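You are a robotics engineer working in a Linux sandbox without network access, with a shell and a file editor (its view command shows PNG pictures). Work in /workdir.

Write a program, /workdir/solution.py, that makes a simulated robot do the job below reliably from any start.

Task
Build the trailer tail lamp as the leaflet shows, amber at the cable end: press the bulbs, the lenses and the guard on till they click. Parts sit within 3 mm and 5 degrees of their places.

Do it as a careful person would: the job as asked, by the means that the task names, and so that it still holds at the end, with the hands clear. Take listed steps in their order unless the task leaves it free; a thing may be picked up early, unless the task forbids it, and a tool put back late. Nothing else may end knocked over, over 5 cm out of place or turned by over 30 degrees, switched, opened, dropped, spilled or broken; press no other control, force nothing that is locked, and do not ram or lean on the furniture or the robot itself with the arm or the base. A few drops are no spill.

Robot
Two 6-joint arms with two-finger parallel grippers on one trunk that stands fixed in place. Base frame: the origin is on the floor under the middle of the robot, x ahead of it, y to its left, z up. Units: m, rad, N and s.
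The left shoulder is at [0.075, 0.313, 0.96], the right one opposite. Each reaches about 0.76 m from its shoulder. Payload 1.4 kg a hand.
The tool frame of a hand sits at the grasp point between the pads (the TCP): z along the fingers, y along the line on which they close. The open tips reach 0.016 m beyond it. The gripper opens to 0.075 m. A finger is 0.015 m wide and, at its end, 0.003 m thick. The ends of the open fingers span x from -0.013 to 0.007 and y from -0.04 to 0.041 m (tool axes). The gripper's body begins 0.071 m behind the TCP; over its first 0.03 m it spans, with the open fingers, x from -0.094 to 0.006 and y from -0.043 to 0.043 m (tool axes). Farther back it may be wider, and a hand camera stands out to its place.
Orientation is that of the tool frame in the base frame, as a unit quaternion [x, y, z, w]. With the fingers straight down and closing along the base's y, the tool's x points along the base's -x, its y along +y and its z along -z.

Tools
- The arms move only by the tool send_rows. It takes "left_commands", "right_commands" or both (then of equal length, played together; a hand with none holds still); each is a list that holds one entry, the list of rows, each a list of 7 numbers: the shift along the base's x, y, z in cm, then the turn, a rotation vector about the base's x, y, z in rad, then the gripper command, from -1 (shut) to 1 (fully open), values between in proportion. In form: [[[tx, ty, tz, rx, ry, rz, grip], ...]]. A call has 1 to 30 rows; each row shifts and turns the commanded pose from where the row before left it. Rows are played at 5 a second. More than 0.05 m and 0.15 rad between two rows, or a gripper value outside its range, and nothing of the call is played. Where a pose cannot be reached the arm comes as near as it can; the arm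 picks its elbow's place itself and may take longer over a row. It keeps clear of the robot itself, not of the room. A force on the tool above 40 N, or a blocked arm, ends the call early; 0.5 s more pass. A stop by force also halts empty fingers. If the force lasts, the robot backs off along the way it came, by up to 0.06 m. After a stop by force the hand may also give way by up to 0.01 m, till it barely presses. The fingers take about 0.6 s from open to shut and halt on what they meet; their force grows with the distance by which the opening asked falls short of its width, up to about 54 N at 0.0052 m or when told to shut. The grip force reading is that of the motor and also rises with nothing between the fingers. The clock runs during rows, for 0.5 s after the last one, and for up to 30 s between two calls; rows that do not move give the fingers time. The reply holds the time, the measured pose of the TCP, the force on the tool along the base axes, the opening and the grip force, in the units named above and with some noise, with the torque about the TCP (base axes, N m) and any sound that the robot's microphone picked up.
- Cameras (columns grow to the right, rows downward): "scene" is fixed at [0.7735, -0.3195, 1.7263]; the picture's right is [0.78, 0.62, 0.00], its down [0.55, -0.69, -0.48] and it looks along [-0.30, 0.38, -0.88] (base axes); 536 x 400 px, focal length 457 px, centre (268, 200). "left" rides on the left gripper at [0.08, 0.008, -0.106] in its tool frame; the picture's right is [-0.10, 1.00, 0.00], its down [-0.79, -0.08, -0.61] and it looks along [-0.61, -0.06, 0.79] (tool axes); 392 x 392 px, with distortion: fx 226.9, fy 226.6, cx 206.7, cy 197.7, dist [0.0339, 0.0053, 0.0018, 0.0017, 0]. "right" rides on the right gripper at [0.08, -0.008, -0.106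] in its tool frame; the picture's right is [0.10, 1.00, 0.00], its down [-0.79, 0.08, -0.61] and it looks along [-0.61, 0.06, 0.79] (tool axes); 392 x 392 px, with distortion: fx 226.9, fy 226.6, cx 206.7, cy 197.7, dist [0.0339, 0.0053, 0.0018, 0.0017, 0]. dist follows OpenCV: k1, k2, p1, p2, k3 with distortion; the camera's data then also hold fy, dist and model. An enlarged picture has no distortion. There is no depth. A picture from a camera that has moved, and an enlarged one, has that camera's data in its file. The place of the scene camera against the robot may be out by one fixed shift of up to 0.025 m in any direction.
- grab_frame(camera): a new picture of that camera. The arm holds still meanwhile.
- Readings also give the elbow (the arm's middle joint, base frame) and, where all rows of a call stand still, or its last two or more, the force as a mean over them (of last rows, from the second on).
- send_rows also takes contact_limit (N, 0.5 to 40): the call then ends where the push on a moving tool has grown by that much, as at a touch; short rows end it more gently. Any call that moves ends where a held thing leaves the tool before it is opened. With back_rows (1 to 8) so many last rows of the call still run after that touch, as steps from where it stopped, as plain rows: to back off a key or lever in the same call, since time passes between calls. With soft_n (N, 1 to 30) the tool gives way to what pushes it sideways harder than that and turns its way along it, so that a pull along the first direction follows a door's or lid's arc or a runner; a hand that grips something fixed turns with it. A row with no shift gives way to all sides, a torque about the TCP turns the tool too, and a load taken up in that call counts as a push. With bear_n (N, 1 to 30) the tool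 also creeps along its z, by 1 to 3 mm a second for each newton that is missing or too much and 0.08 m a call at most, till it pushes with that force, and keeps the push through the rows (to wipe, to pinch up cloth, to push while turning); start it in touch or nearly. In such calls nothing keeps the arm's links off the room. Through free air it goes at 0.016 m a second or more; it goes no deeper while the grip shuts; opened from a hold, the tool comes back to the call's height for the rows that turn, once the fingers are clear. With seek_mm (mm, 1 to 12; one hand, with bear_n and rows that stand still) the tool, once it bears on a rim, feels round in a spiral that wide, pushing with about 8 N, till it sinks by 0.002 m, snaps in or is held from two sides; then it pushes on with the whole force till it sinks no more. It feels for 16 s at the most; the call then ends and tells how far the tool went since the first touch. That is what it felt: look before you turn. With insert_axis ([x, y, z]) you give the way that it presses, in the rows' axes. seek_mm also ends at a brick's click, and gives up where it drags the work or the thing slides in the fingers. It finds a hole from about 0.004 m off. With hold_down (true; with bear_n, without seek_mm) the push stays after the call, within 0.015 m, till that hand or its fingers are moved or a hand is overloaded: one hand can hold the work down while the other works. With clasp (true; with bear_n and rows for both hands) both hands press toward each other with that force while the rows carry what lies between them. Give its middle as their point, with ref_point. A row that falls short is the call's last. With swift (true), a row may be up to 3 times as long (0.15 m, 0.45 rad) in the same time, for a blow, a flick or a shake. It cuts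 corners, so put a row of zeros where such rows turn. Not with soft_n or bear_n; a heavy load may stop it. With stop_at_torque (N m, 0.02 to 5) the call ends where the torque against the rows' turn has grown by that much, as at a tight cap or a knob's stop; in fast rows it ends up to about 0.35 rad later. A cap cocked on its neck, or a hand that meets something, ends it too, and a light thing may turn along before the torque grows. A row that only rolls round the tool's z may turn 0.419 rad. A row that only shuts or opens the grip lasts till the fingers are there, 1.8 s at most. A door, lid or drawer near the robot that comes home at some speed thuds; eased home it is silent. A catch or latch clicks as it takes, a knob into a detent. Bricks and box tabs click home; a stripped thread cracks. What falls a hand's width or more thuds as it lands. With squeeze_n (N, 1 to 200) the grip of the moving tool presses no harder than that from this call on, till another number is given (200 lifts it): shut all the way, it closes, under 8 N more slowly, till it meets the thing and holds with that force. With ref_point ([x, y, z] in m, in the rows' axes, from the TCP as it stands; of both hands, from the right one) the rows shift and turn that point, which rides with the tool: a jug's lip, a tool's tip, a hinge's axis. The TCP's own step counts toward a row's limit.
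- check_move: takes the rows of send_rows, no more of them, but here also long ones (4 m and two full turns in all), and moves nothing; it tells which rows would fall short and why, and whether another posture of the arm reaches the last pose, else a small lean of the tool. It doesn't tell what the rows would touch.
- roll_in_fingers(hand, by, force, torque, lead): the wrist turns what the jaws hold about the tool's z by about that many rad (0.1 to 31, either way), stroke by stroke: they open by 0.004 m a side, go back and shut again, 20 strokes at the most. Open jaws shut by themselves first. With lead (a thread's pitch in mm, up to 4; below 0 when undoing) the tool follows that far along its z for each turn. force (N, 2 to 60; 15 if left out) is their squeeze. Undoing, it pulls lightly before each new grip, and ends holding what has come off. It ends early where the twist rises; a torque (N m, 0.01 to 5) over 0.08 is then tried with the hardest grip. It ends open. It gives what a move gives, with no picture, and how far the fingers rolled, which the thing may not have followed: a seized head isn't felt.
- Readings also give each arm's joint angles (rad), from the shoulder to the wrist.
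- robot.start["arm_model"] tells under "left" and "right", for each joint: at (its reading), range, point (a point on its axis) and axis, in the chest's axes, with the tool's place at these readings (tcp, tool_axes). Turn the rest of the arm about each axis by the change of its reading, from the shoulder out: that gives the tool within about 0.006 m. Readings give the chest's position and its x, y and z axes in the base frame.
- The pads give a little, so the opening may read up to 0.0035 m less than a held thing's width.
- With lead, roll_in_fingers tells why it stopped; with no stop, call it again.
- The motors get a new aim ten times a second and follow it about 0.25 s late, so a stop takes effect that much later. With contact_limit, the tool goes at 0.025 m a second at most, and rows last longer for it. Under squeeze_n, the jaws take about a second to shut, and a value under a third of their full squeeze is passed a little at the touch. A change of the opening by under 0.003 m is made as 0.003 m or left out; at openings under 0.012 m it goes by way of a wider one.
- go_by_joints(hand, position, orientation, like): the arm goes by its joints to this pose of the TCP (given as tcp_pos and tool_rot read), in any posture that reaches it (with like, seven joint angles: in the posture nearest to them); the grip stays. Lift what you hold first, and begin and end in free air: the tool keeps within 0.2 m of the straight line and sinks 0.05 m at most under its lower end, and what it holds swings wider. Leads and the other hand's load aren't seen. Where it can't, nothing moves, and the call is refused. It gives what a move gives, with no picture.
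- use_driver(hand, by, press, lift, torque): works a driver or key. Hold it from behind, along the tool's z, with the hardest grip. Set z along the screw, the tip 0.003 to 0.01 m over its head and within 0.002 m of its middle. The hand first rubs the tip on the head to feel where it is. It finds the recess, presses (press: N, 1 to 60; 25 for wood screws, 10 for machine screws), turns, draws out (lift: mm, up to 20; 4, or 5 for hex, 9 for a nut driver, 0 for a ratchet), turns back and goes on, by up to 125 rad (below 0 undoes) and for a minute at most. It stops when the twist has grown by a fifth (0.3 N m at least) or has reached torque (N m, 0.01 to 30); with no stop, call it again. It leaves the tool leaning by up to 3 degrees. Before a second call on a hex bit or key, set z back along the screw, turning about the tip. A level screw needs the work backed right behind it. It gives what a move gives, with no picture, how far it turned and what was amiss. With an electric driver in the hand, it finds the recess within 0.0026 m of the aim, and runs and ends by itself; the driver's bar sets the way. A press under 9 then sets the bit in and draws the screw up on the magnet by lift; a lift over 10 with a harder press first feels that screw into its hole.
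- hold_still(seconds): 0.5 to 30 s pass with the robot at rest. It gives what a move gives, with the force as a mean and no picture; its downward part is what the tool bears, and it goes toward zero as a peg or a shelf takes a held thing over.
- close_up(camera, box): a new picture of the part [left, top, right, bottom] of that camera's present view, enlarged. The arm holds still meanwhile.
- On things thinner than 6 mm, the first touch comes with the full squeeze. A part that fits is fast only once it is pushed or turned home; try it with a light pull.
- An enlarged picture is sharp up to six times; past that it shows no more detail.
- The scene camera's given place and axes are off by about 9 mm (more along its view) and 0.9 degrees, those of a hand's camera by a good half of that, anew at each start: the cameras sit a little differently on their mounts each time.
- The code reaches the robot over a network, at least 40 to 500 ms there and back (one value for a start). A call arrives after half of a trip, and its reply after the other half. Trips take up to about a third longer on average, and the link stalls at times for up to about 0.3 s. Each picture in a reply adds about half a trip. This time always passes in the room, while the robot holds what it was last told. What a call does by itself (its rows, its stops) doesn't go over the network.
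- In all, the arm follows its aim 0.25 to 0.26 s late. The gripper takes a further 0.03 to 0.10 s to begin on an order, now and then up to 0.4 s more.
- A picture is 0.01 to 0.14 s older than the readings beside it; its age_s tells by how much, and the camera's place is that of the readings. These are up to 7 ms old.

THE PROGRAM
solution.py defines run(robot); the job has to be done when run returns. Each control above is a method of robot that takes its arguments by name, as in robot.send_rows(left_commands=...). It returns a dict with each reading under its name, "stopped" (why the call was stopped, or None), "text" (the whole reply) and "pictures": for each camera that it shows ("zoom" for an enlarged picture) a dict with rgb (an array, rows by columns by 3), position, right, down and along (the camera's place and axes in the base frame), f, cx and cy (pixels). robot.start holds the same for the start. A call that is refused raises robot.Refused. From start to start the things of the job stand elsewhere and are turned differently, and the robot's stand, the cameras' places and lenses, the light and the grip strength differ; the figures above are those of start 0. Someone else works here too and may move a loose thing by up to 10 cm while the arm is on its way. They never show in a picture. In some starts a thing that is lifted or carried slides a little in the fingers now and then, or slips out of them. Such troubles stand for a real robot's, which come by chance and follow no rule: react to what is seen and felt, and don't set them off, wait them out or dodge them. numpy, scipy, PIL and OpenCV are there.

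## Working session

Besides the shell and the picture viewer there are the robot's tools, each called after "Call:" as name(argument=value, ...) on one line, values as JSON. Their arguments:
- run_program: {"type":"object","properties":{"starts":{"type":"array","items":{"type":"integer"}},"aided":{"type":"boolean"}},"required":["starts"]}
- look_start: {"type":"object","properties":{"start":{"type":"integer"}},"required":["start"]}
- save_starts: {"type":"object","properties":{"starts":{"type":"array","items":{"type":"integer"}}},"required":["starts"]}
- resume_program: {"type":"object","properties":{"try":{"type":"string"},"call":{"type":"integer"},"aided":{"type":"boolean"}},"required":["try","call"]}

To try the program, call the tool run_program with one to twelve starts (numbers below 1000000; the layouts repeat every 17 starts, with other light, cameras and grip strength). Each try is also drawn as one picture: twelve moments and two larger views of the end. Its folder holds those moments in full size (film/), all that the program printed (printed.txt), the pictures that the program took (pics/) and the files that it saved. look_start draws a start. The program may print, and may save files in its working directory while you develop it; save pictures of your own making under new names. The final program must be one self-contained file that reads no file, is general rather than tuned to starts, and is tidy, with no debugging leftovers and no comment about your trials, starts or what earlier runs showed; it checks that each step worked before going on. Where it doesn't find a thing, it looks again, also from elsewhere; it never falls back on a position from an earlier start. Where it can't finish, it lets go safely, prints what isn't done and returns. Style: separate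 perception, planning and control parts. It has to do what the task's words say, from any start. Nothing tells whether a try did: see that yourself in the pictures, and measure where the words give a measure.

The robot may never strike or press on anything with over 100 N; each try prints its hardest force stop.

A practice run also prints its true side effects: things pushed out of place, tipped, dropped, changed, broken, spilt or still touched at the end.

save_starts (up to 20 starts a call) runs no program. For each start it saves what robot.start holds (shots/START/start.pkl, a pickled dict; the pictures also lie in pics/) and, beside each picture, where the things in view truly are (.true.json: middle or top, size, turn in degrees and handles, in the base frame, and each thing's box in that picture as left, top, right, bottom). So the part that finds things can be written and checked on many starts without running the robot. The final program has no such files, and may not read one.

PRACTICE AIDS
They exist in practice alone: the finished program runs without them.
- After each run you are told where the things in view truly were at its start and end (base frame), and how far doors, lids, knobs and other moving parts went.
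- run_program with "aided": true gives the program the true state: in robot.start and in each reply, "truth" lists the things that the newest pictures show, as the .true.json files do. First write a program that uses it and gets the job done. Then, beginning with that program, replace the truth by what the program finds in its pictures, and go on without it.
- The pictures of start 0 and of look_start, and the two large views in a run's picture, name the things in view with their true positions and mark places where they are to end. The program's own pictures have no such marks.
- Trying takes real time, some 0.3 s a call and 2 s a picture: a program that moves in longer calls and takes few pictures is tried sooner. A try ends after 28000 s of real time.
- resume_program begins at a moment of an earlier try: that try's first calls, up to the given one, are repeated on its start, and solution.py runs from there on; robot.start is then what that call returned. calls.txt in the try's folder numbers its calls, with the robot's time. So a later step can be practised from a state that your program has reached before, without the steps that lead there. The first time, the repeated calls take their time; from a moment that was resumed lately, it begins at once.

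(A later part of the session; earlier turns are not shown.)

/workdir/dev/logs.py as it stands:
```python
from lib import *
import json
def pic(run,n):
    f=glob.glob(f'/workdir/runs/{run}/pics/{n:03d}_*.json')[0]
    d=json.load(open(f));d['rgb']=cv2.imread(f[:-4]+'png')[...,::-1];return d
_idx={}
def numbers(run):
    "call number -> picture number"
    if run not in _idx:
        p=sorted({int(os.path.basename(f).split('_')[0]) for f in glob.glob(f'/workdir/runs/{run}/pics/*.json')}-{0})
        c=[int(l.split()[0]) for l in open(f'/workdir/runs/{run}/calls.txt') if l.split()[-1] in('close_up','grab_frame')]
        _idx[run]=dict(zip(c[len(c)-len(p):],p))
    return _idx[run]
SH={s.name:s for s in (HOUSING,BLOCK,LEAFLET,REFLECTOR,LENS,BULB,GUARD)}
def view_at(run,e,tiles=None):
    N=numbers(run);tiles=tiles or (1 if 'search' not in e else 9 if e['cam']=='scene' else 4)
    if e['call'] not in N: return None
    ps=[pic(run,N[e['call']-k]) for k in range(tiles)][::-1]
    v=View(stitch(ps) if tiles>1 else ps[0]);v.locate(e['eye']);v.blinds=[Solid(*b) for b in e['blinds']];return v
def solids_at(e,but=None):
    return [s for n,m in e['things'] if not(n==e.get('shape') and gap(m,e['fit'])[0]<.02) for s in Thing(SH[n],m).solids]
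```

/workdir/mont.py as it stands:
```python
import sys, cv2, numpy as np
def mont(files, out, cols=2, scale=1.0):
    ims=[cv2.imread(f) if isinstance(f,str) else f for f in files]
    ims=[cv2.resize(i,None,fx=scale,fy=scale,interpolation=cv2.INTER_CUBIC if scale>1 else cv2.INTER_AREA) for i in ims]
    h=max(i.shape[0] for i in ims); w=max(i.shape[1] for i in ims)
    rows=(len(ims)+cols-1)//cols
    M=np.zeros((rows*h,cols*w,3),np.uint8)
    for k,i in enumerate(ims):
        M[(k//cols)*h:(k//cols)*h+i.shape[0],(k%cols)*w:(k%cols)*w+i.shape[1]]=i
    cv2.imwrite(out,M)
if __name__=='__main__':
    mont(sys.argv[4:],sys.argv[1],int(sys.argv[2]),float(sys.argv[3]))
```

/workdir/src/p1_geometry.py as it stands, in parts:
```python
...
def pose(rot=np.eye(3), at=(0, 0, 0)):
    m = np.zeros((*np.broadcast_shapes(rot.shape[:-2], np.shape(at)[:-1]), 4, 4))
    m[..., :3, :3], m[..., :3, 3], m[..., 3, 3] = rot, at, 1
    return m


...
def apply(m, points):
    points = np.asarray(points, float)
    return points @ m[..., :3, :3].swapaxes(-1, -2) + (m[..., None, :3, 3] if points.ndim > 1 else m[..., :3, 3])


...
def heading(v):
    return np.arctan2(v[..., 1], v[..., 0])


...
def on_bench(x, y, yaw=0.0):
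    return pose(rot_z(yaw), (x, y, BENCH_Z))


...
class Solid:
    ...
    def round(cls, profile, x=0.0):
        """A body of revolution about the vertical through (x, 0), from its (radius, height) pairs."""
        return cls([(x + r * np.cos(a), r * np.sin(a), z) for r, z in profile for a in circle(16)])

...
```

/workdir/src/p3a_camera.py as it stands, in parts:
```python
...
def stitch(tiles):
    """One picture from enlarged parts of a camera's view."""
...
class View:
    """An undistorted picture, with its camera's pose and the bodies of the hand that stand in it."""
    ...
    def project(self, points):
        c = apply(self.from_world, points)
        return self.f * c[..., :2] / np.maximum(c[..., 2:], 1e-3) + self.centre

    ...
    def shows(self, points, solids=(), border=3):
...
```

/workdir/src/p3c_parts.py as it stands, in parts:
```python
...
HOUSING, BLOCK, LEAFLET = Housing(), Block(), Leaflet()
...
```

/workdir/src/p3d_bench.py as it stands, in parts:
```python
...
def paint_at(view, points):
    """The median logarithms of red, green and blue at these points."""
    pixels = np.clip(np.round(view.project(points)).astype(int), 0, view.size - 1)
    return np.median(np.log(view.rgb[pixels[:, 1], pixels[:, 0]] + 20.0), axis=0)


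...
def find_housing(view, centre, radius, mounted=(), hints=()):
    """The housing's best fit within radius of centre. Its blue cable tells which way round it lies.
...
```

View /workdir/v/a.png

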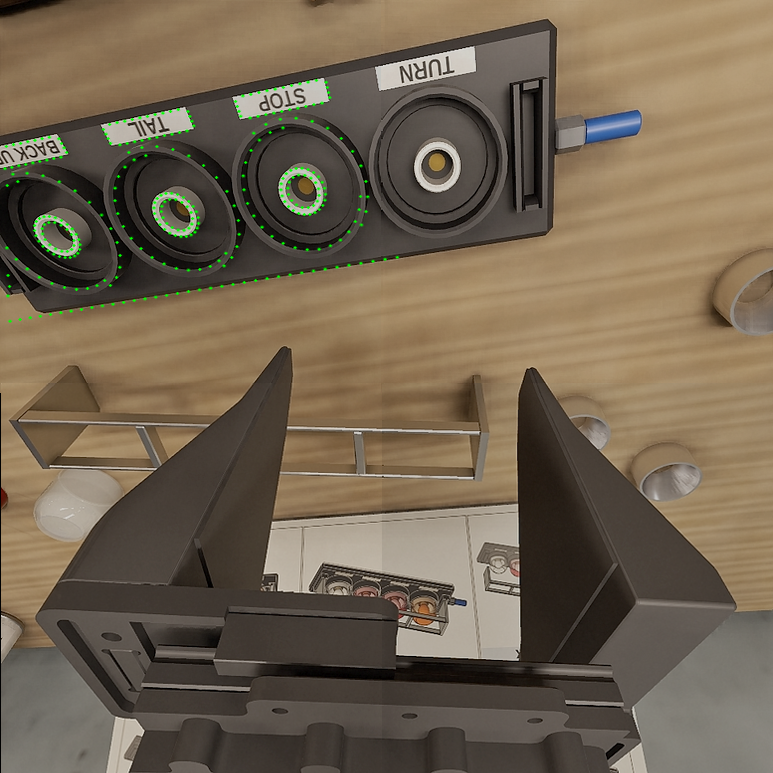

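```bash
cd /workdir/dev; sed -n 1,256p ../src/p3a_camera.py
```

```text
# ======================================================================================================
# Perception, 1: pictures, and fitting the outline of a shape to them
# ======================================================================================================

# From the logarithms of red, green and blue to redness, blueness and (with less weight) brightness.
HUE_AXES = np.float32([[0.5, -0.25, 0.06], [-0.5, -0.25, 0.06], [0, 0.5, 0.06]])
EDGE_BORDER = 70
BLOOM = 0.45    # pixels by which a bright area looks wider than it is


def given_pose(picture):
    u, _, v = np.linalg.svd(np.array([picture["right"], picture["down"], picture["along"]], float).T)
    return pose(u @ v, picture["position"])


def stitch(tiles):
    """One picture from enlarged parts of a camera's view."""
    f = min(tile["f"] for tile in tiles)
    spans = [(np.array([[0, 0], tile["rgb"].shape[1::-1]]) - (tile["cx"], tile["cy"])) * f / tile["f"] for tile in tiles]
    low, high = np.min(spans, (0, 1)), np.max(spans, (0, 1))
    rgb = np.zeros((*np.floor(high - low).astype(int)[::-1], 3), np.uint8)
    for tile, span in zip(tiles, spans):
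        k = f / tile["f"]
        corner = np.maximum(np.floor(span[0] - low).astype(int), 0)
        part = rgb[corner[1]:int(span[1, 1] - low[1]) + 1, corner[0]:int(span[1, 0] - low[0]) + 1]
        part[:] = cv2.warpAffine(np.ascontiguousarray(tile["rgb"], np.uint8),
                                 np.c_[k * np.eye(2), span[0] - low - corner + (k - 1) / 2], part.shape[1::-1],
                                 flags=cv2.INTER_CUBIC, borderMode=cv2.BORDER_REPLICATE)
    return dict(tiles[0], rgb=rgb, f=f, cx=-low[0], cy=-low[1])


def edge_maps(image, contrast):
    """An image's slopes, and its edges as the cosine and sine of twice their direction; all saturate."""
    gy, gx = np.gradient(np.atleast_3d(cv2.GaussianBlur(image, (0, 0), 0.8)) / contrast, axis=(0, 1))
    xx, yy, xy = (np.einsum("ijk,ijk->ij", a, b) for a, b in ((gx, gx), (gy, gy), (gx, gy)))
    energy = xx + yy + 0.25
    return np.tanh(gx[..., 0] / 3), np.tanh(gy[..., 0] / 3), (xx - yy) / energy, 2 * xy / energy


class View:
    """An undistorted picture, with its camera's pose and the bodies of the hand that stand in it."""

    def __init__(self, picture, arm=None, q=None, blinds=()):
        self.given, self.arm, self.q, self.blinds = given_pose(picture), arm, q, blinds
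        self.f = picture["f"]
        self.centre = np.array([picture["cx"], picture["cy"]]) - 0.5
        self.rgb = np.ascontiguousarray(picture["rgb"], np.uint8)
        self.size = np.array(self.rgb.shape[1::-1])
        if picture.get("dist") is not None:
            lens = np.array([[self.f, 0, self.centre[0]], [0, picture["fy"], self.centre[1]], [0, 0, 1]])
            ideal = np.array([[self.f, 0, self.centre[0]], [0, self.f, self.centre[1]], [0, 0, 1]])
            maps = cv2.initUndistortRectifyMap(lens, np.array(picture["dist"], float), None, ideal,
                                               tuple(map(int, self.size)), cv2.CV_32FC1)
            self.rgb = cv2.remap(self.rgb, *maps, cv2.INTER_CUBIC, borderMode=cv2.BORDER_REPLICATE)
        light = np.log(self.rgb.astype(np.float32) + 20)
        self.maps = {"grey": np.sqrt(self.rgb.astype(np.float32) / 255).mean(2), "colour": light @ HUE_AXES}
        self.known_edges = {}
        self.locate(self.given if arm is None else arm.camera(q))

    def locate(self, camera):
        self.pose, self.from_world, self.eye = camera, inverse(camera), camera[:3, 3]

    def project(self, points):
        c = apply(self.from_world, points)
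        return self.f * c[..., :2] / np.maximum(c[..., 2:], 1e-3) + self.centre

    def rays(self, pixels):
        flat = (np.asarray(pixels, float) - self.centre) / self.f
        return unit(np.concatenate([flat, np.ones_like(flat[..., :1])], -1)) @ self.pose[:3, :3].T

    def at_height(self, pixels, z):
        rays = self.rays(pixels)
        return self.eye + rays * (z - self.eye[2]) / np.minimum(rays[..., 2:], -1e-3)

    def scale(self, point):
        """Pixels per metre at a point."""
        return self.f / max(apply(self.from_world, point)[2], 0.02)

    def detail(self, points):
        """Pixels per metre at points of a level plane, along the way in which it is foreshortened."""
        return self.f * (self.eye - points)[..., 2] / ((self.eye - points) ** 2).sum(-1)

    def shows(self, points, solids=(), border=3):
        pixels, local = self.project(points), apply(self.from_world, points)
        seen = ((pixels > border) & (pixels < self.size - 1 - border)).all(1) & (local[:, 2] > 0.02)
        for solid in self.blinds:
            seen[seen] = ~solid.hides(local[seen], np.zeros(3))
        for solid in solids:
            seen[seen] = ~solid.hides(points[seen], self.eye)
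        return seen

    def sample(self, name, pixels):
        pixels = pixels.astype(np.float32)
        return cv2.remap(self.maps[name], pixels[..., 0], pixels[..., 1], cv2.INTER_LINEAR,
                         borderMode=cv2.BORDER_REPLICATE)

    def edges(self, name, shrink, contrast):
        """The edge maps of a shrunk map, with a border."""
        if (name, shrink, contrast) not in self.known_edges:
            image = cv2.resize(self.maps[name], None, fx=shrink, fy=shrink, interpolation=cv2.INTER_AREA)
            self.known_edges[name, shrink, contrast] = [np.pad(m, EDGE_BORDER) for m in edge_maps(image, contrast)]
        return self.known_edges[name, shrink, contrast]


# An outline is an array with one row per point: its place, its tangent, and the way to its brighter side
# (zero if either side may be the brighter).

def ring(radius, z, count, outward=0, x=0.0):
    out = rot_z(circle(count))[..., 0]
    return np.c_[out * radius + (x, 0, z), np.cross(UP, out), out * outward]


def line(a, b, count, bright=(0, 0, 0)):
    a, b = np.array(a, float), np.array(b, float)
    t = 0.05 + 0.9 * (np.arange(count)[:, None] + 0.5) / count
    return np.c_[a + t * (b - a), np.tile(unit(b - a), (count, 1)), np.tile(bright, (count, 1))]


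def oblong(xs, ys, z, counts, outward=0):
    return np.concatenate(
        [line((xs[0], y, z), (xs[1], y, z), counts[0], (0, s * outward, 0)) for y, s in zip(ys, (-1, 1))]
        + [line((x, ys[0], z), (x, ys[1], z), counts[1], (s * outward, 0, 0)) for x, s in zip(xs, (-1, 1))])


def silhouette(profile, eye, step):
    """The outline, as seen from the eye, of a convex body of revolution given by (radius, height) pairs."""
    points = np.concatenate([ring(r, z, 48)[:, :3] for r, z in profile])
    along = unit(points.mean(0) - eye)
    right = unit(np.cross(along, np.eye(3)[np.abs(along).argmin()]))
    local = (points - eye) @ np.array([right, np.cross(along, right), along]).T
    flat = local[:, :2] / local[:, 2:] * local[:, 2].mean()
    corners = ConvexHull(flat).vertices
    corners = np.r_[corners, corners[0]]
    way = np.r_[0, np.cumsum(np.linalg.norm(np.diff(flat[corners], axis=0), axis=1))]
    marks = np.arange(step / 2, way[-1], step)
    here, ahead = (np.array([np.interp(s, way, column) for column in points[corners].T]).T for s in (marks, marks + 1e-4))
    return np.c_[here, unit(ahead - here), 0 * here]


def facing(outline, eye, least=0.0):
    """The points of a ring that have the eye on their outer side, or on their darker side if they have one."""
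    out = np.where(outline[:, 6:].any(), -outline[:, 6:], np.cross(outline[:, 3:6], UP))
    return outline[(unit(eye - outline[:, :3]) * out).sum(1) > least]


def unhidden(outline, solids, eye):
    for solid in solids:
        outline = outline[~solid.hides(outline[:, :3], eye)]
    return outline


def find_edges(view, name, pixels, normals, signs, reach):
    """For each pixel, the offset along its normal of the best edge within reach, and that edge's slope."""
    step = max(0.5, reach / 16)
    s = np.arange(-reach - 4 * step, reach + 4.01 * step, step)
    along = pixels[:, None] + s[None, :, None] * normals[:, None]
    across = max(1.5, 2 * step) * normals[:, None, ::-1] * (1, -1)
    profile = sum(view.sample(name, along + k * across) for k in (-1, 0, 1)) / 3
    slope = ndimage.gaussian_filter1d(profile, 1.4, axis=1, order=1) / step
    if slope.ndim == 3:
        slope = np.linalg.norm(slope, axis=2)
    else:
        slope = np.where(signs[:, None] == 0, np.abs(slope), slope * signs[:, None])
    inner = slope[:, 1:-1]
    merit = np.maximum(inner, 0) ** 0.7 * np.exp(-0.5 * (s[1:-1] / (0.6 * reach + 0.5)) ** 2)
    merit[(inner < slope[:, :-2]) | (inner <= slope[:, 2:])] = 0
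    rows, best = np.arange(len(pixels)), merit.argmax(1) + 1
    a, b, c = slope[rows, best - 1], slope[rows, best], slope[rows, best + 1]
    offset = s[best] + step * np.clip(0.5 * (a - c) / np.minimum(a - 2 * b + c, -1e-9), -1, 1)
    return offset, np.where(merit.max(1) > 0, b * 2 * step, 0)


def outline_in(view, shape, m, solids):
    """The visible points of a shape's outline at pose m: their places in it, pixels, normals and bright sides."""
    outline = shape.outline(apply(inverse(m), view.eye))
    points, tangents, brights = np.split(outline[view.shows(apply(m, outline[:, :3]), solids)], 3, axis=1)
    pixels = view.project(apply(m, points))
    normals = unit(view.project(apply(m, points + 1e-4 * tangents)) - pixels)[:, ::-1] * (-1, 1)
    bright = view.project(apply(m, points + 1e-4 * brights)) - pixels
    return points, pixels, normals, np.sign(np.round((bright * normals).sum(1), 9))


@dataclass
class Fit:
    pose: np.ndarray
    covariance: np.ndarray
    support: float      # the share of the visible outline that lies on edges of the picture
    quality: float = 0.0    # also weighs how well the edges' directions agree, and how much is in view


def fit_outline(view, shape, start, spread, reaches, solids, prior, jaws=None):
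    """Moves a shape from start till its outline lies on the picture's edges.

    spread: how far the pose may be from prior, as three shifts and three turns in the axes of the world or the jaws.
    reaches: how far to look for edges in each round, in metres at the shape.
    """
    root = np.kron(np.eye(2), (prior if jaws is None else inverse(jaws) @ prior)[:3, :3]) / np.array(spread)[:, None]
    m, stiffness, swell = start, np.eye(7), 0.0     # the seventh unknown: how far outside the outline the edges seem to be
    stiffness[:6, :6] = root.T @ root
    for reach in reaches:
        points, pixels, normals, signs = outline_in(view, shape, m, solids)
        if len(points) < 12:
            return Fit(m, np.linalg.inv(stiffness)[:6, :6], 0.0)
        scale = view.scale(apply(m, points.mean(0)))
        outward = np.sign(((pixels - view.project(apply(m, shape.middle))) * normals).sum(1)) * shape.edge_doubt(points) * scale
        pixels, width = pixels + (swell * outward)[:, None] * normals, max(1.5, reach * scale)
        offsets, slopes = find_edges(view, shape.map, pixels, normals, signs, width)
        targets = pixels + (offsets + BLOOM * signs)[:, None] * normals
        strength, noise = np.clip(slopes / shape.contrast, 0, 1), max(0.35, 0.2 * width)
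        for _ in range(4):
            error, jacobian = edge_errors(view, m, points, targets, normals)
            error, jacobian = error + swell * outward, np.c_[jacobian, outward]
            weight = strength ** 2 / (noise ** 2 + error ** 2) / 4
            information = stiffness + jacobian.T @ (jacobian * weight[:, None])
            pull = stiffness @ np.r_[untwist(inverse(prior) @ m), swell] + jacobian.T @ (weight * error)
            step = -np.linalg.solve(information, pull)
            m, swell = m @ twist(step), swell + step[6]
    return Fit(m, np.linalg.inv(information)[:6, :6], np.mean((np.abs(error) < max(0.8, 0.35 * width)) & (strength > 0.4)))


def edge_errors(view, m, points, targets, normals):
    """The distances in pixels of a shape's points from their edges, and how they change with its pose."""
    local = view.from_world @ m
    c = apply(local, points)
    flat = c[:, :2] / c[:, 2:]
    error = ((view.f * flat + view.centre - targets) * normals).sum(1)
    gradient = (view.f / c[:, 2:] * np.c_[normals, -(flat * normals).sum(1)]) @ local[:3, :3]
    return error, np.c_[gradient, np.cross(points, gradient)]


def outline_shift(view, shape, a, b, solids):
    """How far a shape's edges at pose b are from those at pose a, as a root mean square in metres at the shape."""
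    points, pixels, normals, _ = outline_in(view, shape, a, solids)
    return np.sqrt(np.mean(edge_errors(view, b, points, pixels, normals)[0] ** 2)) / view.scale(apply(a, shape.middle))


def slide_outline(view, shape, m, reach, solids, pitch=0.00125):
    """Slides a shape's outline along the picture's axes by up to reach, in steps of pitch; gives the best pose and its merit."""
    points, pixels, normals, signs = outline_in(view, shape, m, solids)
    if len(points) < 12:
        return m, 0.0
    centre = apply(m, points.mean(0))
    shrink = min(1.0, 0.7 ** round(-np.log(pitch * view.scale(centre)) / np.log(0.7)))
    span = np.minimum(np.broadcast_to(reach, 2) * view.scale(centre) * shrink + 1, EDGE_BORDER - 1).astype(int)
    slope_x, slope_y, cosine, sine = view.edges(shape.map, shrink, shape.contrast)
    merit = 0
    for (u, v), (nx, ny), sign in zip(np.round((pixels + 0.5) * shrink - 0.5).astype(int) + EDGE_BORDER, normals, signs):
        window = np.s_[v - span[1]:v + span[1] + 1, u - span[0]:u + span[0] + 1]
        if sign:
            merit = merit + sign * (nx * slope_x[window] + ny * slope_y[window])
        else:
            merit = merit + (nx * nx - ny * ny) * cosine[window] + 2 * nx * ny * sine[window]
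    shift = (np.array(np.unravel_index(merit.argmax(), merit.shape))[::-1] - span) / shrink
    turn = turn_between(centre - view.eye, view.rays(view.project(centre) + shift))
    return pose(at=view.eye) @ pose(turn) @ pose(at=-view.eye) @ m, merit.max() / len(points)
```

```bash
cd /workdir/dev; cat > t64.py <<'E'
from logs import *
import lib
run='038_start75';N=numbers(run)
v=View(stitch([pic(run,N[19-k]) for k in range(4)][::-1]))
bf=lib.best_fit
def b(*a,**k):
    f=bf(*a,**k);c=apply(f.pose,HOUSING.CABLE);r,_,bl=paint_at(v,c);print(a[2][len(a[2])//2][:2,3],'->',f.pose[:3,3],round(np.degrees(heading(f.pose[:3,0]))),'sup %.2f q %.2f blue %.2f'%(f.support,f.quality,bl-r),v.shows(c).all(),v.project(c)[1]);return f
lib.best_fit=b
lib.find_housing(v,np.array([.417,-.26,.76]),.2,[],[on_bench(.4173,-.2597,np.radians(-90.1))])
E
python3 t64.py
```

```text
[ 0.385 -0.28 ] -> [ 0.3883 -0.2778  0.736 ] -90 sup 0.92 q 0.86 blue 0.26 True [615.6841 125.7295]
[ 0.385 -0.28 ] -> [ 0.3882 -0.2778  0.7361] 90 sup 0.73 q 0.70 blue -0.16 False [-52.8608 247.1162]
[ 0.389 -0.28 ] -> [ 0.3882 -0.2778  0.7361] 90 sup 0.73 q 0.69 blue -0.16 False [-52.8534 247.1186]
[ 0.389 -0.28 ] -> [ 0.3883 -0.2778  0.736 ] -90 sup 0.92 q 0.86 blue 0.26 True [615.6851 125.7294]
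[ 0.3811 -0.3492] -> [ 0.3884 -0.3459  0.7345] -90 sup 0.89 q 0.87 blue -0.15 True [475.2445 151.3023]
[ 0.3811 -0.3492] -> [ 0.3884 -0.3459  0.7344] 90 sup 0.66 q 0.64 blue -0.08 False [-148.5486  264.475 ]
[ 0.3851 -0.3496] -> [ 0.3884 -0.3459  0.7344] 90 sup 0.66 q 0.64 blue -0.08 False [-148.55    264.4742]
[ 0.3851 -0.3496] -> [ 0.3884 -0.3459  0.7345] -90 sup 0.89 q 0.87 blue -0.15 True [475.2434 151.3025]
[ 0.385 -0.208] -> [ 0.3883 -0.2098  0.7374] -90 sup 0.72 q 0.67 blue -0.49 False [766.9926  98.2839]
[ 0.385 -0.208] -> [ 0.3881 -0.2098  0.7376] 90 sup 0.57 q 0.52 blue -0.21 True [ 48.6716 228.6126]
[ 0.4173 -0.2597] -> [ 0.3891 -0.282   0.7339] -92 sup 0.30 q 0.31 blue 1.05 True [591.8218 139.3412]
[ 0.3883 -0.1419] -> [ 0.3882 -0.1418  0.7389] -90 sup 0.55 q 0.50 blue -0.43 False [931.4113  68.4727]
[ 0.3883 -0.2099] -> [ 0.3883 -0.2098  0.7374] -90 sup 0.72 q 0.67 blue -0.49 False [767.0141  98.2813]
[ 0.3884 -0.2779] -> [ 0.3883 -0.2778  0.736 ] -90 sup 0.92 q 0.86 blue 0.26 True [615.6866 125.7301]
[ 0.3884 -0.3459] -> [ 0.3884 -0.3459  0.7345] -90 sup 0.89 q 0.87 blue -0.15 True [475.2463 151.3032]
[ 0.3884 -0.4138] -> [ 0.3884 -0.4138  0.7329] -90 sup 0.85 q 0.85 blue -0.16 True [345.2174 174.943 ]
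[ 0.3884 -0.4818] -> [ 0.3884 -0.4818  0.7314] -90 sup 0.81 q 0.43 blue -0.16 True [224.17   196.8015]
[ 0.3885 -0.5498] -> [ 0.388  -0.5376  0.7302] -90 sup 0.42 q 0.03 blue -0.04 True [133.6873 214.0992]
```

```bash
cd /workdir; wc -l src/*.py; cat build.sh; cat dev/ed.py; cat dev/ck.py; cat dev/tr.sh; ls dev runs 2>/dev/null | head -120
```

```text
    17 src/p0_head.py
   148 src/p1_geometry.py
   123 src/p2_kinematics.py
   308 src/p3a_camera.py
   162 src/p3b_shapes.py
   100 src/p3c_parts.py
   193 src/p3d_bench.py
   172 src/p4a_room.py
   337 src/p4b_planner.py
   209 src/p5a_arm.py
   222 src/p5b_scout.py
   293 src/p5c_fitter.py
    39 src/p6_job.py
  2323 total
#!/bin/bash
# build.sh [final | RUN CALL [PARTS]]
cd /workdir; cat src/p*.py > solution.py; [ "$1" = final ] || cat dev/trace.py >> solution.py
[ -n "$2" ] && printf '_CK = "%s"; _PARTS = %s\n' "$(cat runs/$1/ck/$2)" ${3:-99} >> solution.py
python3 -c "import solution" && wc -l solution.py
def sub(f,a,b):
    f='/workdir/src/'+f if '/' not in f else f
    s=open(f).read();assert s.count(a)==1,(f,a,s.count(a));open(f,'w').write(s.replace(a,b))
def between(f,a,b,new):
    "replace from the start of a up to (not including) b"
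    f='/workdir/src/'+f if '/' not in f else f
    s=open(f).read();assert s.count(a)==1,(f,a,s.count(a));i=s.index(a);j=s.index(b,i) if b else len(s);open(f,'w').write(s[:i]+new+s[j:])
from logs import *
import solution as S, base64, zlib, io
class _R: n=0; start=None; truth=None; last={'time_s':0}
def ck(run,call):
    S._S['robot']=_R(); S._say=lambda *a:None; S._say0=lambda *a:None
    f,_R.start,_=S._U(io.BytesIO(zlib.decompress(base64.b64decode(open(f'/workdir/runs/{run}/ck/{call}').read())))).load(); S._S['scout']=f.scout; return f
#!/bin/bash
# tr.sh run from to : compact trace
awk -v a=${2:-0} -v b=${3:-99999} '$1>=a && $1<=b' /workdir/runs/$1/trace.txt | sed -E 's/ +/ /g; s/np.float64//; s/array//; s/ creep [0-9.]+//; s/\[ /[/g; s/\. / /g; s/\.\]/]/g; s/(search \[[^]]*\]).*\| miss/\1 miss/' | grep -v "TEXT ..stops so far[^,]*, the hardest at [0-9]* N..$" | uniq | cut -c1-${W:-170}
dev:
__pycache__
ck.py
core.py
e1.py
e2.py
e3.py
e4.py
e5.py
e6.py
e7.py
ed.py
edge.py
exp_drag.py
exp_drag2.py
exp_settle.py
kin0.py
layouts.py
lib.py
logs.py
plot.py
sh.py
shapefit.py
show.py
sum.sh
t1.py
t10.py
t11.py
t12.py
t13.py
t14.py
t15.py
t16.py
t17.py
t18.py
t19.py
t2.py
t20.py
t21.py
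t22.py
t23.py
t24.py
t25.py
t3.py
t30.py
t31.py
t32.py
t33.py
t34.py
t35.py
t36.py
t37.py
t38.py
t4.py
t40.py
t41.py
t42.py
t43.py
t44.py
t45.py
t46.py
t5.py
t50.py
t51.py
t52.py
t53.py
t54.py
t55.py
t56.py
t57.py
t58.py
t59.py
t6.py
t60.py
t61.py
t62.py
t63.py
t64.py
t7.py
t8.py
t9.py
tr.sh
trace.py
xp.py

runs:
002_start0
003_start0
004_start0
004_start1
004_start9
005_start9
006_start9
007_start1
008_start1
009_start9
010_start9
011_start8
012_start8
013_start8
014_start8
015_start17
015_start18
015_start19
015_start20
015_start21
015_start22
015_start23
015_start24
015_start25
016_start26
016_start27
016_start28
016_start29
016_start30
016_start31
016_start32
016_start33
017_start17
017_start20
```

```bash
cd /workdir; cat src/p0_head.py src/p3b_shapes.py src/p3d_bench.py
```

```text
"""Builds the trailer tail lamp: reflectors, bulbs, lenses and the stone guard.

The file has five parts: geometry, kinematics, perception, planning and control, followed by the job.
Poses are 4 x 4 matrices. The world frame is the base frame, pinned to the bench by the lamp housing.
"""
import functools
import itertools
from collections import Counter
from dataclasses import dataclass

import cv2
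import numpy as np
from scipy import ndimage
from scipy.optimize import least_squares
from scipy.spatial import ConvexHull
from scipy.spatial.transform import Rotation


# ======================================================================================================
# Perception, 2: the shapes of the parts and of the hand
# ======================================================================================================

# Colours, as their differences in redness, blueness and brightness from the bench.
METAL, PAPER, BLACK, ORANGE = (-0.1, 0.17, 0.0), (-0.08, 0.13, 0.05), (-0.1, 0.17, -0.25), (0.4, -0.3, -0.15)


@functools.lru_cache(maxsize=1)
def grain(size):
    """Faint noise, which keeps a blank part of a picture from matching anything."""
    return np.random.default_rng(0).normal(0, 0.02, size).astype(np.float32)


class Plan:
    """A coarse picture of a shape from above, painted from boxes: (x range, y range, colour)."""

    def __init__(self, half_size, height, step, boxes):
        self.height, self.step = height, step
        xs, ys = (np.arange(-round(half / step), round(half / step) + 1) * step for half in half_size)
        self.image = np.zeros((len(ys), len(xs), 3), np.float32)
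        for box_x, box_y, colour in boxes:
            cover_x, cover_y = (np.clip(np.minimum(v - low, high - v) / step + 0.5, 0, 1)
                                for v, (low, high) in ((xs, box_x), (ys, box_y)))
            self.image += np.outer(cover_y, cover_x)[..., None] * (colour - self.image)
        self.image = cv2.GaussianBlur(self.image, (0, 0), 1.0)

    @classmethod
    def spot(cls, radius, height, colour):
        side = (-0.85 * radius, 0.85 * radius)
        return cls((1.9 * radius, 1.9 * radius), height, radius / 5, [(side, side, colour)])

    def match(self, flat):
        return cv2.matchTemplate(flat + grain(flat.shape), self.image, cv2.TM_CCOEFF_NORMED)


class Rim:
    """A plan that is only a round edge, of any colour."""

    def __init__(self, radius, height):
        self.height, self.step = height, radius / 16
        y, x = np.mgrid[-20:21, -20:21]
        band, direction = np.exp(-0.5 * ((np.hypot(x, y) - 16) / 1.5) ** 2), np.arctan2(y, x)
        self.image = np.float32(np.dstack([np.cos(2 * direction) * band, np.sin(2 * direction) * band]) / band.sum())

    def match(self, flat):
        return cv2.matchTemplate(np.dstack(edge_maps(flat, 0.015)[2:]), self.image, cv2.TM_CCORR)


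class Shape:
    """What a kind of thing looks like; outline(eye) gives its edges as seen from a place in its own frame."""
    map = "colour"          # the picture's map in which they are sought
    contrast = 0.02         # the step in that map which counts as a clear edge
    yaws = (0.0,)           # the turns at which its plans are tried
    guesses = 16            # how many of their best matches are followed up
    height_doubt = 0.003    # how far a fit may move it up or down
    rests = (pose(),)       # the poses in which it is laid out on the bench
    falls = ()              # the ways in which it may lie after a fall, each a stack of poses
    feet = ((0, 0, 0),)     # the points that go first into its seat
    least_quality = 0.6     # of a fit that counts as a find

    @property
    def points(self):
        return np.concatenate([solid.points for solid in self.bulk])

    @property
    def bulk(self):
        """The room that a hand has to keep out of."""
        return self.solids

    def edge_doubt(self, points):
        """How far a glossy surface may move the edges at these points in or out."""
        return 0.0


class Housing(Shape):
    """Its origin is on the bench under the plate's middle; x runs away from the cable."""
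    name, middle, size = "housing", (0, 0, 0.02), 0.2
    WELLS = (-0.102, -0.034, 0.034, 0.102)
    FLOOR, SOCKET_TOP, RIM = 0.020, 0.032, 0.034
    CABLE = [(x, 0, 0.011) for x in (-0.194, -0.19, -0.186)]
    map, contrast, least_quality = "grey", 0.03, 0.7
    yaws, rests = circle(72), (pose(), pose(rot_z(np.pi)))
    solids = ([Solid.box((-0.16, 0.16), (-0.047, 0.047), (0, 0.0195)),
               Solid.box((-0.2, -0.16), (-0.008, 0.008), (0, 0.018))]
              + [Solid.round([(0.0322, 0), (0.0322, 0.0335)], x) for x in WELLS]
              + [Solid.box((s * 0.1384, s * 0.1536), (-0.027, 0.027), (0, 0.0315)) for s in (-1, 1)])
    plans = [Plan((0.19, 0.065), 0.024, 0.004,
                  [((-0.16, 0.16), (-0.047, 0.047), BLACK)]
                  + [((x - 0.022, x + 0.022), (-0.043, -0.034), PAPER) for x in WELLS]
                  + [((x - 0.009, x + 0.009), (-0.009, 0.009), METAL) for x in WELLS])]

    def outline(self, eye):
        labels = [oblong((x - 0.022, x + 0.022), (-0.043, -0.034), 0.0201, (10, 4), -1) for x in self.WELLS]
        plate = oblong((-0.16, 0.16), (-0.047, 0.047), 0.016, (40, 10), 1)
        towards = unit(eye - plate[:, :3])
        side_on = (towards * plate[:, 6:9]).sum(1)
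        plate[side_on > 0, 2] = 0.003
        plate = plate[(side_on > -0.9 * towards[:, 2]) & (side_on < 0)]
        top = oblong((-0.156, 0.156), (-0.043, 0.043), self.FLOOR, (30, 8), 1)
        towards = unit(eye - top[:, :3])
        top = top[(towards * top[:, 6:9]).sum(1) < -1.1 * towards[:, 2]]
        low = unhidden(np.concatenate(labels + [plate, top]), self.solids[2:], eye)
        sockets = [np.r_[ring(0.011, self.SOCKET_TOP, 24, -1, x), ring(0.0078, 0.0313, 16, 1, x)] for x in self.WELLS]
        rims = [np.r_[facing(ring(0.0322, self.RIM, 28, -1, x), eye, -0.1), facing(ring(0.0287, self.RIM, 28, 1, x), eye, -0.1)]
                for x in self.WELLS]
        return np.concatenate([low] + rims + sockets)


class Block(Shape):
    """The cork block for the bulbs. Its origin is on the bench under its middle; x runs along it."""
    name, middle, size = "block", (0, 0, 0.018), 0.13
    HOLES = (-0.084, -0.028, 0.028, 0.084)
    HOLE_FLOOR, TOP = 0.005, 0.018
    yaws, guesses = circle(90)[:45], 12
    solids = [Solid.box((-0.106, 0.106), (-0.022, 0.022), (0, TOP)),
              Solid.box((-0.126, 0.126), (-0.011, 0.011), (0, 0.003)),
              Solid.box((-0.121, 0.121), (-0.005, 0.005), (0, 0.006))]
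    plans = [Plan((0.135, 0.032), TOP, 0.003,
                  [((-0.126, 0.126), (-0.011, 0.011), METAL), ((-0.106, 0.106), (-0.022, 0.022), (0.04, 0, -0.06))]
                  + [((x - 0.007, x + 0.007), (-0.007, 0.007), (0, 0.08, -0.3)) for x in HOLES])]

    def outline(self, eye):
        tabs = unhidden(oblong((-0.126, 0.126), (-0.011, 0.011), 0.002, (56, 5)), self.solids[:1], eye)
        return np.concatenate([oblong((-0.106, 0.106), (-0.022, 0.022), self.TOP, (24, 6)), tabs[np.abs(tabs[:, 0]) > 0.106]]
                              + [ring(0.0076, self.TOP, 16, 0, x) for x in self.HOLES])


class Leaflet(Shape):
    """Its origin is the middle of its face's lower edge; y runs to its back."""
    name, middle, size = "leaflet", (0, 0, 0), 0.3
    FACE = [(-0.21, 0, 0.002), (0.21, 0, 0.002), (0.21, 0.153, 0.265), (-0.21, 0.153, 0.265)]
    contrast, yaws, guesses, least_quality = 0.03, circle(90), 3, 0.7
    solids = [Solid(FACE + [(-0.21, 0.193, 0), (0.21, 0.193, 0)])]
    plans = [Plan((0.24, 0.035), 0.0, 0.005, [((-0.21, 0.21), (0, 0.035), PAPER)])]

    def outline(self, eye):
        return np.concatenate([line(self.FACE[k - 1], self.FACE[k], n) for k, n in enumerate((20, 40, 20))])


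# Sections of a finger in the tool frame: z, the x of its back edge, and its thickness.
FINGER = np.array([(0.016, -0.013, 0.003), (0, -0.0215, 0.006), (-0.02, -0.037, 0.01), (-0.041, -0.054, 0.02),
                   (-0.054, -0.096, 0.029), (-0.07, -0.096, 0.029)])
FINGER_FRONT = 0.007
PALM = Solid.box((-0.098, 0.007), (-0.047, 0.047), (-0.105, -0.064))
TRUNK = [Solid.box((-0.08, 0.16), (-0.44, 0.44), (0.8, 0.85)), Solid.box((-0.08, 0.01), (-0.035, 0.035), (0.85, 1.6)),
         *(Solid.box((x - 0.04, x + 0.04), (y - 0.04, y + 0.04), (0.85, 1.0)) for x, y, _ in ARM_FOOT.values())]


def hand_solids(width, margin=0.0015):
    """The gripper's body and its fingers, in the tool frame."""
    return [PALM] + [Solid([(x, side * (width / 2 + y), z + margin) for z, back, thick in FINGER[pair]
                            for x in (back, FINGER_FRONT + margin) for y in (-margin, thick + margin)])
                     for side in (-1, 1) for pair in ([0, 2], [2, 3], [3, 4, 5])]


def arm_solids(model, q):
    """An arm's links and its hand, roughly."""
    joints, _, tcp = skeleton(model.side, q)
    ends = apply(model.foot, np.r_[joints[1:5], apply(tcp, [(-0.03, 0, -0.06), (0.06, 0, -0.11), (0, 0, -0.02)])])
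    return [Solid(np.r_[a + 0.05 * CORNERS, b + 0.05 * CORNERS]) for a, b in zip(ends, ends[1:])]


# ======================================================================================================
# Perception, 3: finding the things on the bench
# ======================================================================================================

# How many there are of each kind and colour; each kind is sought before those that it may hide.
STOCK = {(LEAFLET, ""): 1, (GUARD, ""): 1, (LENS, "amber"): 1, (LENS, "red"): 2, (LENS, "clear"): 1,
         (REFLECTOR, ""): 4, (BLOCK, ""): 1, (BULB, "amber"): 1, (BULB, "clear"): 3}
SEARCH_GRID = np.array([*itertools.product(np.arange(0.18, 0.83, 0.04), np.arange(-0.76, 0.77, 0.04), [BENCH_Z + 0.02])])


@dataclass(eq=False)
class Thing:
    shape: Shape
    pose: np.ndarray
    colour: str = ""
    quality: float = 0.0    # of the best fit so far
    detail: float = 0.0     # pixels per metre in the picture that gave its pose

    @property
    def middle(self):
        return apply(self.pose, self.shape.middle)

    @property
    def solids(self):
        return [solid.placed(self.pose) for solid in self.shape.solids]


def paint_at(view, points):
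    """The median logarithms of red, green and blue at these points."""
    pixels = np.clip(np.round(view.project(points)).astype(int), 0, view.size - 1)
    return np.median(np.log(view.rgb[pixels[:, 1], pixels[:, 0]] + 20.0), axis=0)


def colour_of(view, shape, m):
    if shape not in (LENS, BULB):
        return ""
    points = apply(m, shape.middle + 0.55 * shape.RADIUS * CORNERS)
    if shape is BULB:   # its brass cap may stand before the glass, or shine through it
        points = np.r_[points, apply(m, 0.85 * shape.RADIUS * CORNERS)]
        points = points[~shape.solids[0].placed(m).hides(1.5 * points - 0.5 * view.eye, view.eye)]
    red, green, blue = paint_at(view, points)
    return "clear" if red - blue < 0.9 else "red" if green - blue < 0.35 * (red - blue) else "amber"


def find_housing(view, centre, radius, mounted=(), hints=()):
    """The housing's best fit within radius of centre. Its blue cable tells which way round it lies.

    mounted: the bodies on it, in its own frame. hints: poses near which it is likely to be.
    """
    def tried(m, reach=0.015, swing=0.06):
        fit = best_fit(view, HOUSING, m @ pose(rot_z(np.arange(-swing, swing + 0.01, 0.03))), reach,
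                       [0.03, 0.03, 0.02, 0.05, 0.05, 0.1], [solid.placed(m) for solid in mounted])
        cable = apply(fit.pose, HOUSING.CABLE)
        red, _, blue = paint_at(view, cable)
        fit.quality += 0.2 * (blue - red > 0.3 and view.shows(cable).all())
        return fit

    guesses = match_plan(view, HOUSING.plans[0], centre, radius, HOUSING.yaws, 5)
    fits = [tried(guess @ rest) for guess in guesses for rest in HOUSING.rests] + [tried(hint, 0.05, 0.3) for hint in hints]
    if fits:
        best = max(fits, key=lambda fit: fit.quality)
        fits += [tried(best.pose @ pose(at=(wells * np.diff(HOUSING.WELLS)[0], 0, 0))) for wells in range(-3, 4)]
    return max((fit for fit in fits if fit.quality > HOUSING.least_quality), key=lambda fit: fit.quality, default=None)


def at_rest(shape, m):
    """The nearest pose in which a shape can lie still on the bench, unless it lies on something else."""
    rest = min(itertools.chain(shape.rests, *shape.falls), key=lambda rest: abs(rest[2, 2] - m[2, 2]))
    if m[2, 3] > BENCH_Z + rest[2, 3] + 0.012:
        return m
    axis = unit(m[:3, 2] * (1, 1, 0)) * np.hypot(*rest[:2, 2]) + UP * rest[2, 2]
    return pose(turn_between(m[:3, 2], axis) @ m[:3, :3], (*m[:2, 3], BENCH_Z + rest[2, 3]))


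class Bench:
    """What is known of the things on the bench."""

    def __init__(self):
        self.housing = None
        self.loose = []     # also the leaflet and the block
        self.fitted = []    # parts on the housing, each with its pose in the housing's frame
        self.lost = []      # parts that are no longer where they were last known to be
        self.phantoms = []  # finds that a closer look did not bear out
        self.ground = []    # points at which things have been seen to lie
        self.looks = np.zeros(len(SEARCH_GRID))     # how well each place has been searched
        self.searches = 0   # since the last loss; the more there were, the likelier it is that the part has fallen over

    def stock(self, shape, colour=None):
        return [thing for thing in self.loose if thing.shape is shape and colour in (None, thing.colour)]

    def wanted(self, shape, colour):
        return STOCK.get((shape, colour), 0) - sum((p.shape, p.colour) == (shape, colour) for p, _ in self.fitted)

    def missing(self):
        return [kind for kind in STOCK if len(self.stock(*kind)) < self.wanted(*kind)]

    def things(self, but=()):
        return [thing for thing in [self.housing, *self.loose, *(part for part, _ in self.fitted)] if thing not in but]

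    def solids(self, but=()):
        return [solid for thing in self.things(but) for solid in thing.solids]

    def bulk(self, but=()):
        return [solid.placed(thing.pose) for thing in self.things(but) for solid in thing.shape.bulk]

    def parts_near(self, point, distance):
        return [thing for thing in self.loose if thing.shape not in (LEAFLET, BLOCK)
                and flat_distance(apply(thing.pose, thing.shape.points), point).min() < distance]

    def beyond_ground(self, points):
        """How far points are outside the part of the bench on which things have been seen to lie."""
        hull = ConvexHull([self.housing.middle[:2], *self.ground], qhull_options="QJ").equations
        return (points[..., :2] @ hull[:, :2].T + hull[:, 2]).max(-1)

    def mounted(self):
        return [solid.placed(seat) for part, seat in self.fitted for solid in part.shape.solids]

    def move_housing(self, m):
        self.housing = Thing(HOUSING, on_bench(*m[:2, 3], heading(m[:3, 0])))
        for part, seat in self.fitted:
            part.pose = self.housing.pose @ seat

    def lose(self, part, refuted=False):
        """Notes that a part has to be found anew. The block is sought anew along with a bulb."""
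        if refuted:
            self.phantoms.append(part)
        self.loose = [thing for thing in self.loose if thing is not part and (thing.shape, part.shape) != (BLOCK, BULB)]
        self.lost.append(part)
        self.looks[:] = self.searches = 0

    def search(self, view, centre, radius, robot_solids):
        """Takes in what a view shows, within radius of centre, of the kinds that are missing."""
        for shape in dict.fromkeys(shape for shape, _ in self.missing()):
            if shape is BULB and not self.stock(BLOCK):
                continue
            view.known_edges.clear()    # they take much memory
            solids = robot_solids + self.solids(but=self.stock(shape))
            for plan in shape.plans:
                for guess in match_plan(view, plan, centre, radius, shape.yaws, shape.guesses, solids):
                    finds = [self.try_guess(view, shape, starts, solids, odds)
                             for starts, odds in self.rests_at(view, shape, guess, plan.height)]
                    self.take_in(view, max(finds, key=lambda find: find.quality))
        seen = (np.linalg.norm(SEARCH_GRID - centre, axis=1) < radius) & view.shows(SEARCH_GRID, self.solids())
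        for offset in rot_z(circle(4)) @ (0.03, 0, 0):
            seen &= view.shows(SEARCH_GRID + offset, robot_solids, border=10)
        self.looks += seen * np.minimum(1, view.detail(SEARCH_GRID) / 900) ** 2
        self.searches += 1
        self.lost = [part for part in self.lost if any(shape is part.shape for shape, _ in self.missing())]

    def rests_at(self, view, shape, guess, height):
        """The ways in which a shape may lie where its plan was matched: stacks of poses, each with its odds."""
        def under_sight(rests):
            poses = guess @ np.array(rests)
            middles = apply(poses, shape.middle)
            return shifted(poses, view.at_height(view.project(guess[:3, 3] + UP * height), middles[:, 2:]) - middles)

        if len(shape.yaws) > 1:
            return [(guess @ pose(rot_z(np.linspace(-0.02, 0.02, 9) / shape.size)), 1)]
        poses = under_sight(shape.rests)
        if shape is BULB:
            x, y, _ = apply(inverse(self.stock(BLOCK)[0].pose), poses[0, :3, 3])
            poses = poses[:1] if np.hypot(np.subtract(Block.HOLES, x), y).min() < 0.009 else poses[1:]
        falls = shape.falls if any(part.shape is shape for part in self.lost) else ()
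        return [(poses, 1), *((under_sight(way), min(0.92, 0.76 + 0.04 * self.searches)) for way in falls)]

    def try_guess(self, view, shape, starts, solids, odds):
        fit = best_fit(view, shape, starts, 0.01 + 0.08 * shape.size, [0.02, 0.02, shape.height_doubt, 0.02, 0.02, 0.3], solids)
        found = Thing(shape, at_rest(shape, fit.pose), colour_of(view, shape, fit.pose), fit.quality * odds)
        found.detail = view.detail(found.middle)
        if any(other.shape is shape and other.pose[:3, 2] @ found.pose[:3, 2] > 0.8
               and np.linalg.norm(other.middle - found.middle) < 0.5 * shape.size for other in self.phantoms):
            found.quality *= 0.8
        if shape.size < 0.05 and any(solid.holds(found.middle, 0.3 * shape.size) for solid in solids):
            found.quality *= 0.6
        return found

    def take_in(self, view, found):
        """Adds a find that is good enough, unless a better one of the same thing or enough of its kind are known."""
        shape, sight = found.shape, unit(found.middle - view.eye)
        if found.quality < shape.least_quality:
            return
        for known in self.stock(shape):
            if np.linalg.norm(np.cross(known.middle - found.middle, sight)) < 0.7 * shape.size:
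                if found.detail * found.quality ** 2 > known.detail * known.quality ** 2:
                    self.loose[self.loose.index(known)] = found
                return
        self.loose.append(found)
        self.ground += list(apply(found.pose, shape.feet)[:, :2])
        rivals = self.stock(shape, found.colour)
        if len(rivals) > self.wanted(shape, found.colour):
            self.loose.remove(min(rivals, key=lambda thing: thing.quality))
```

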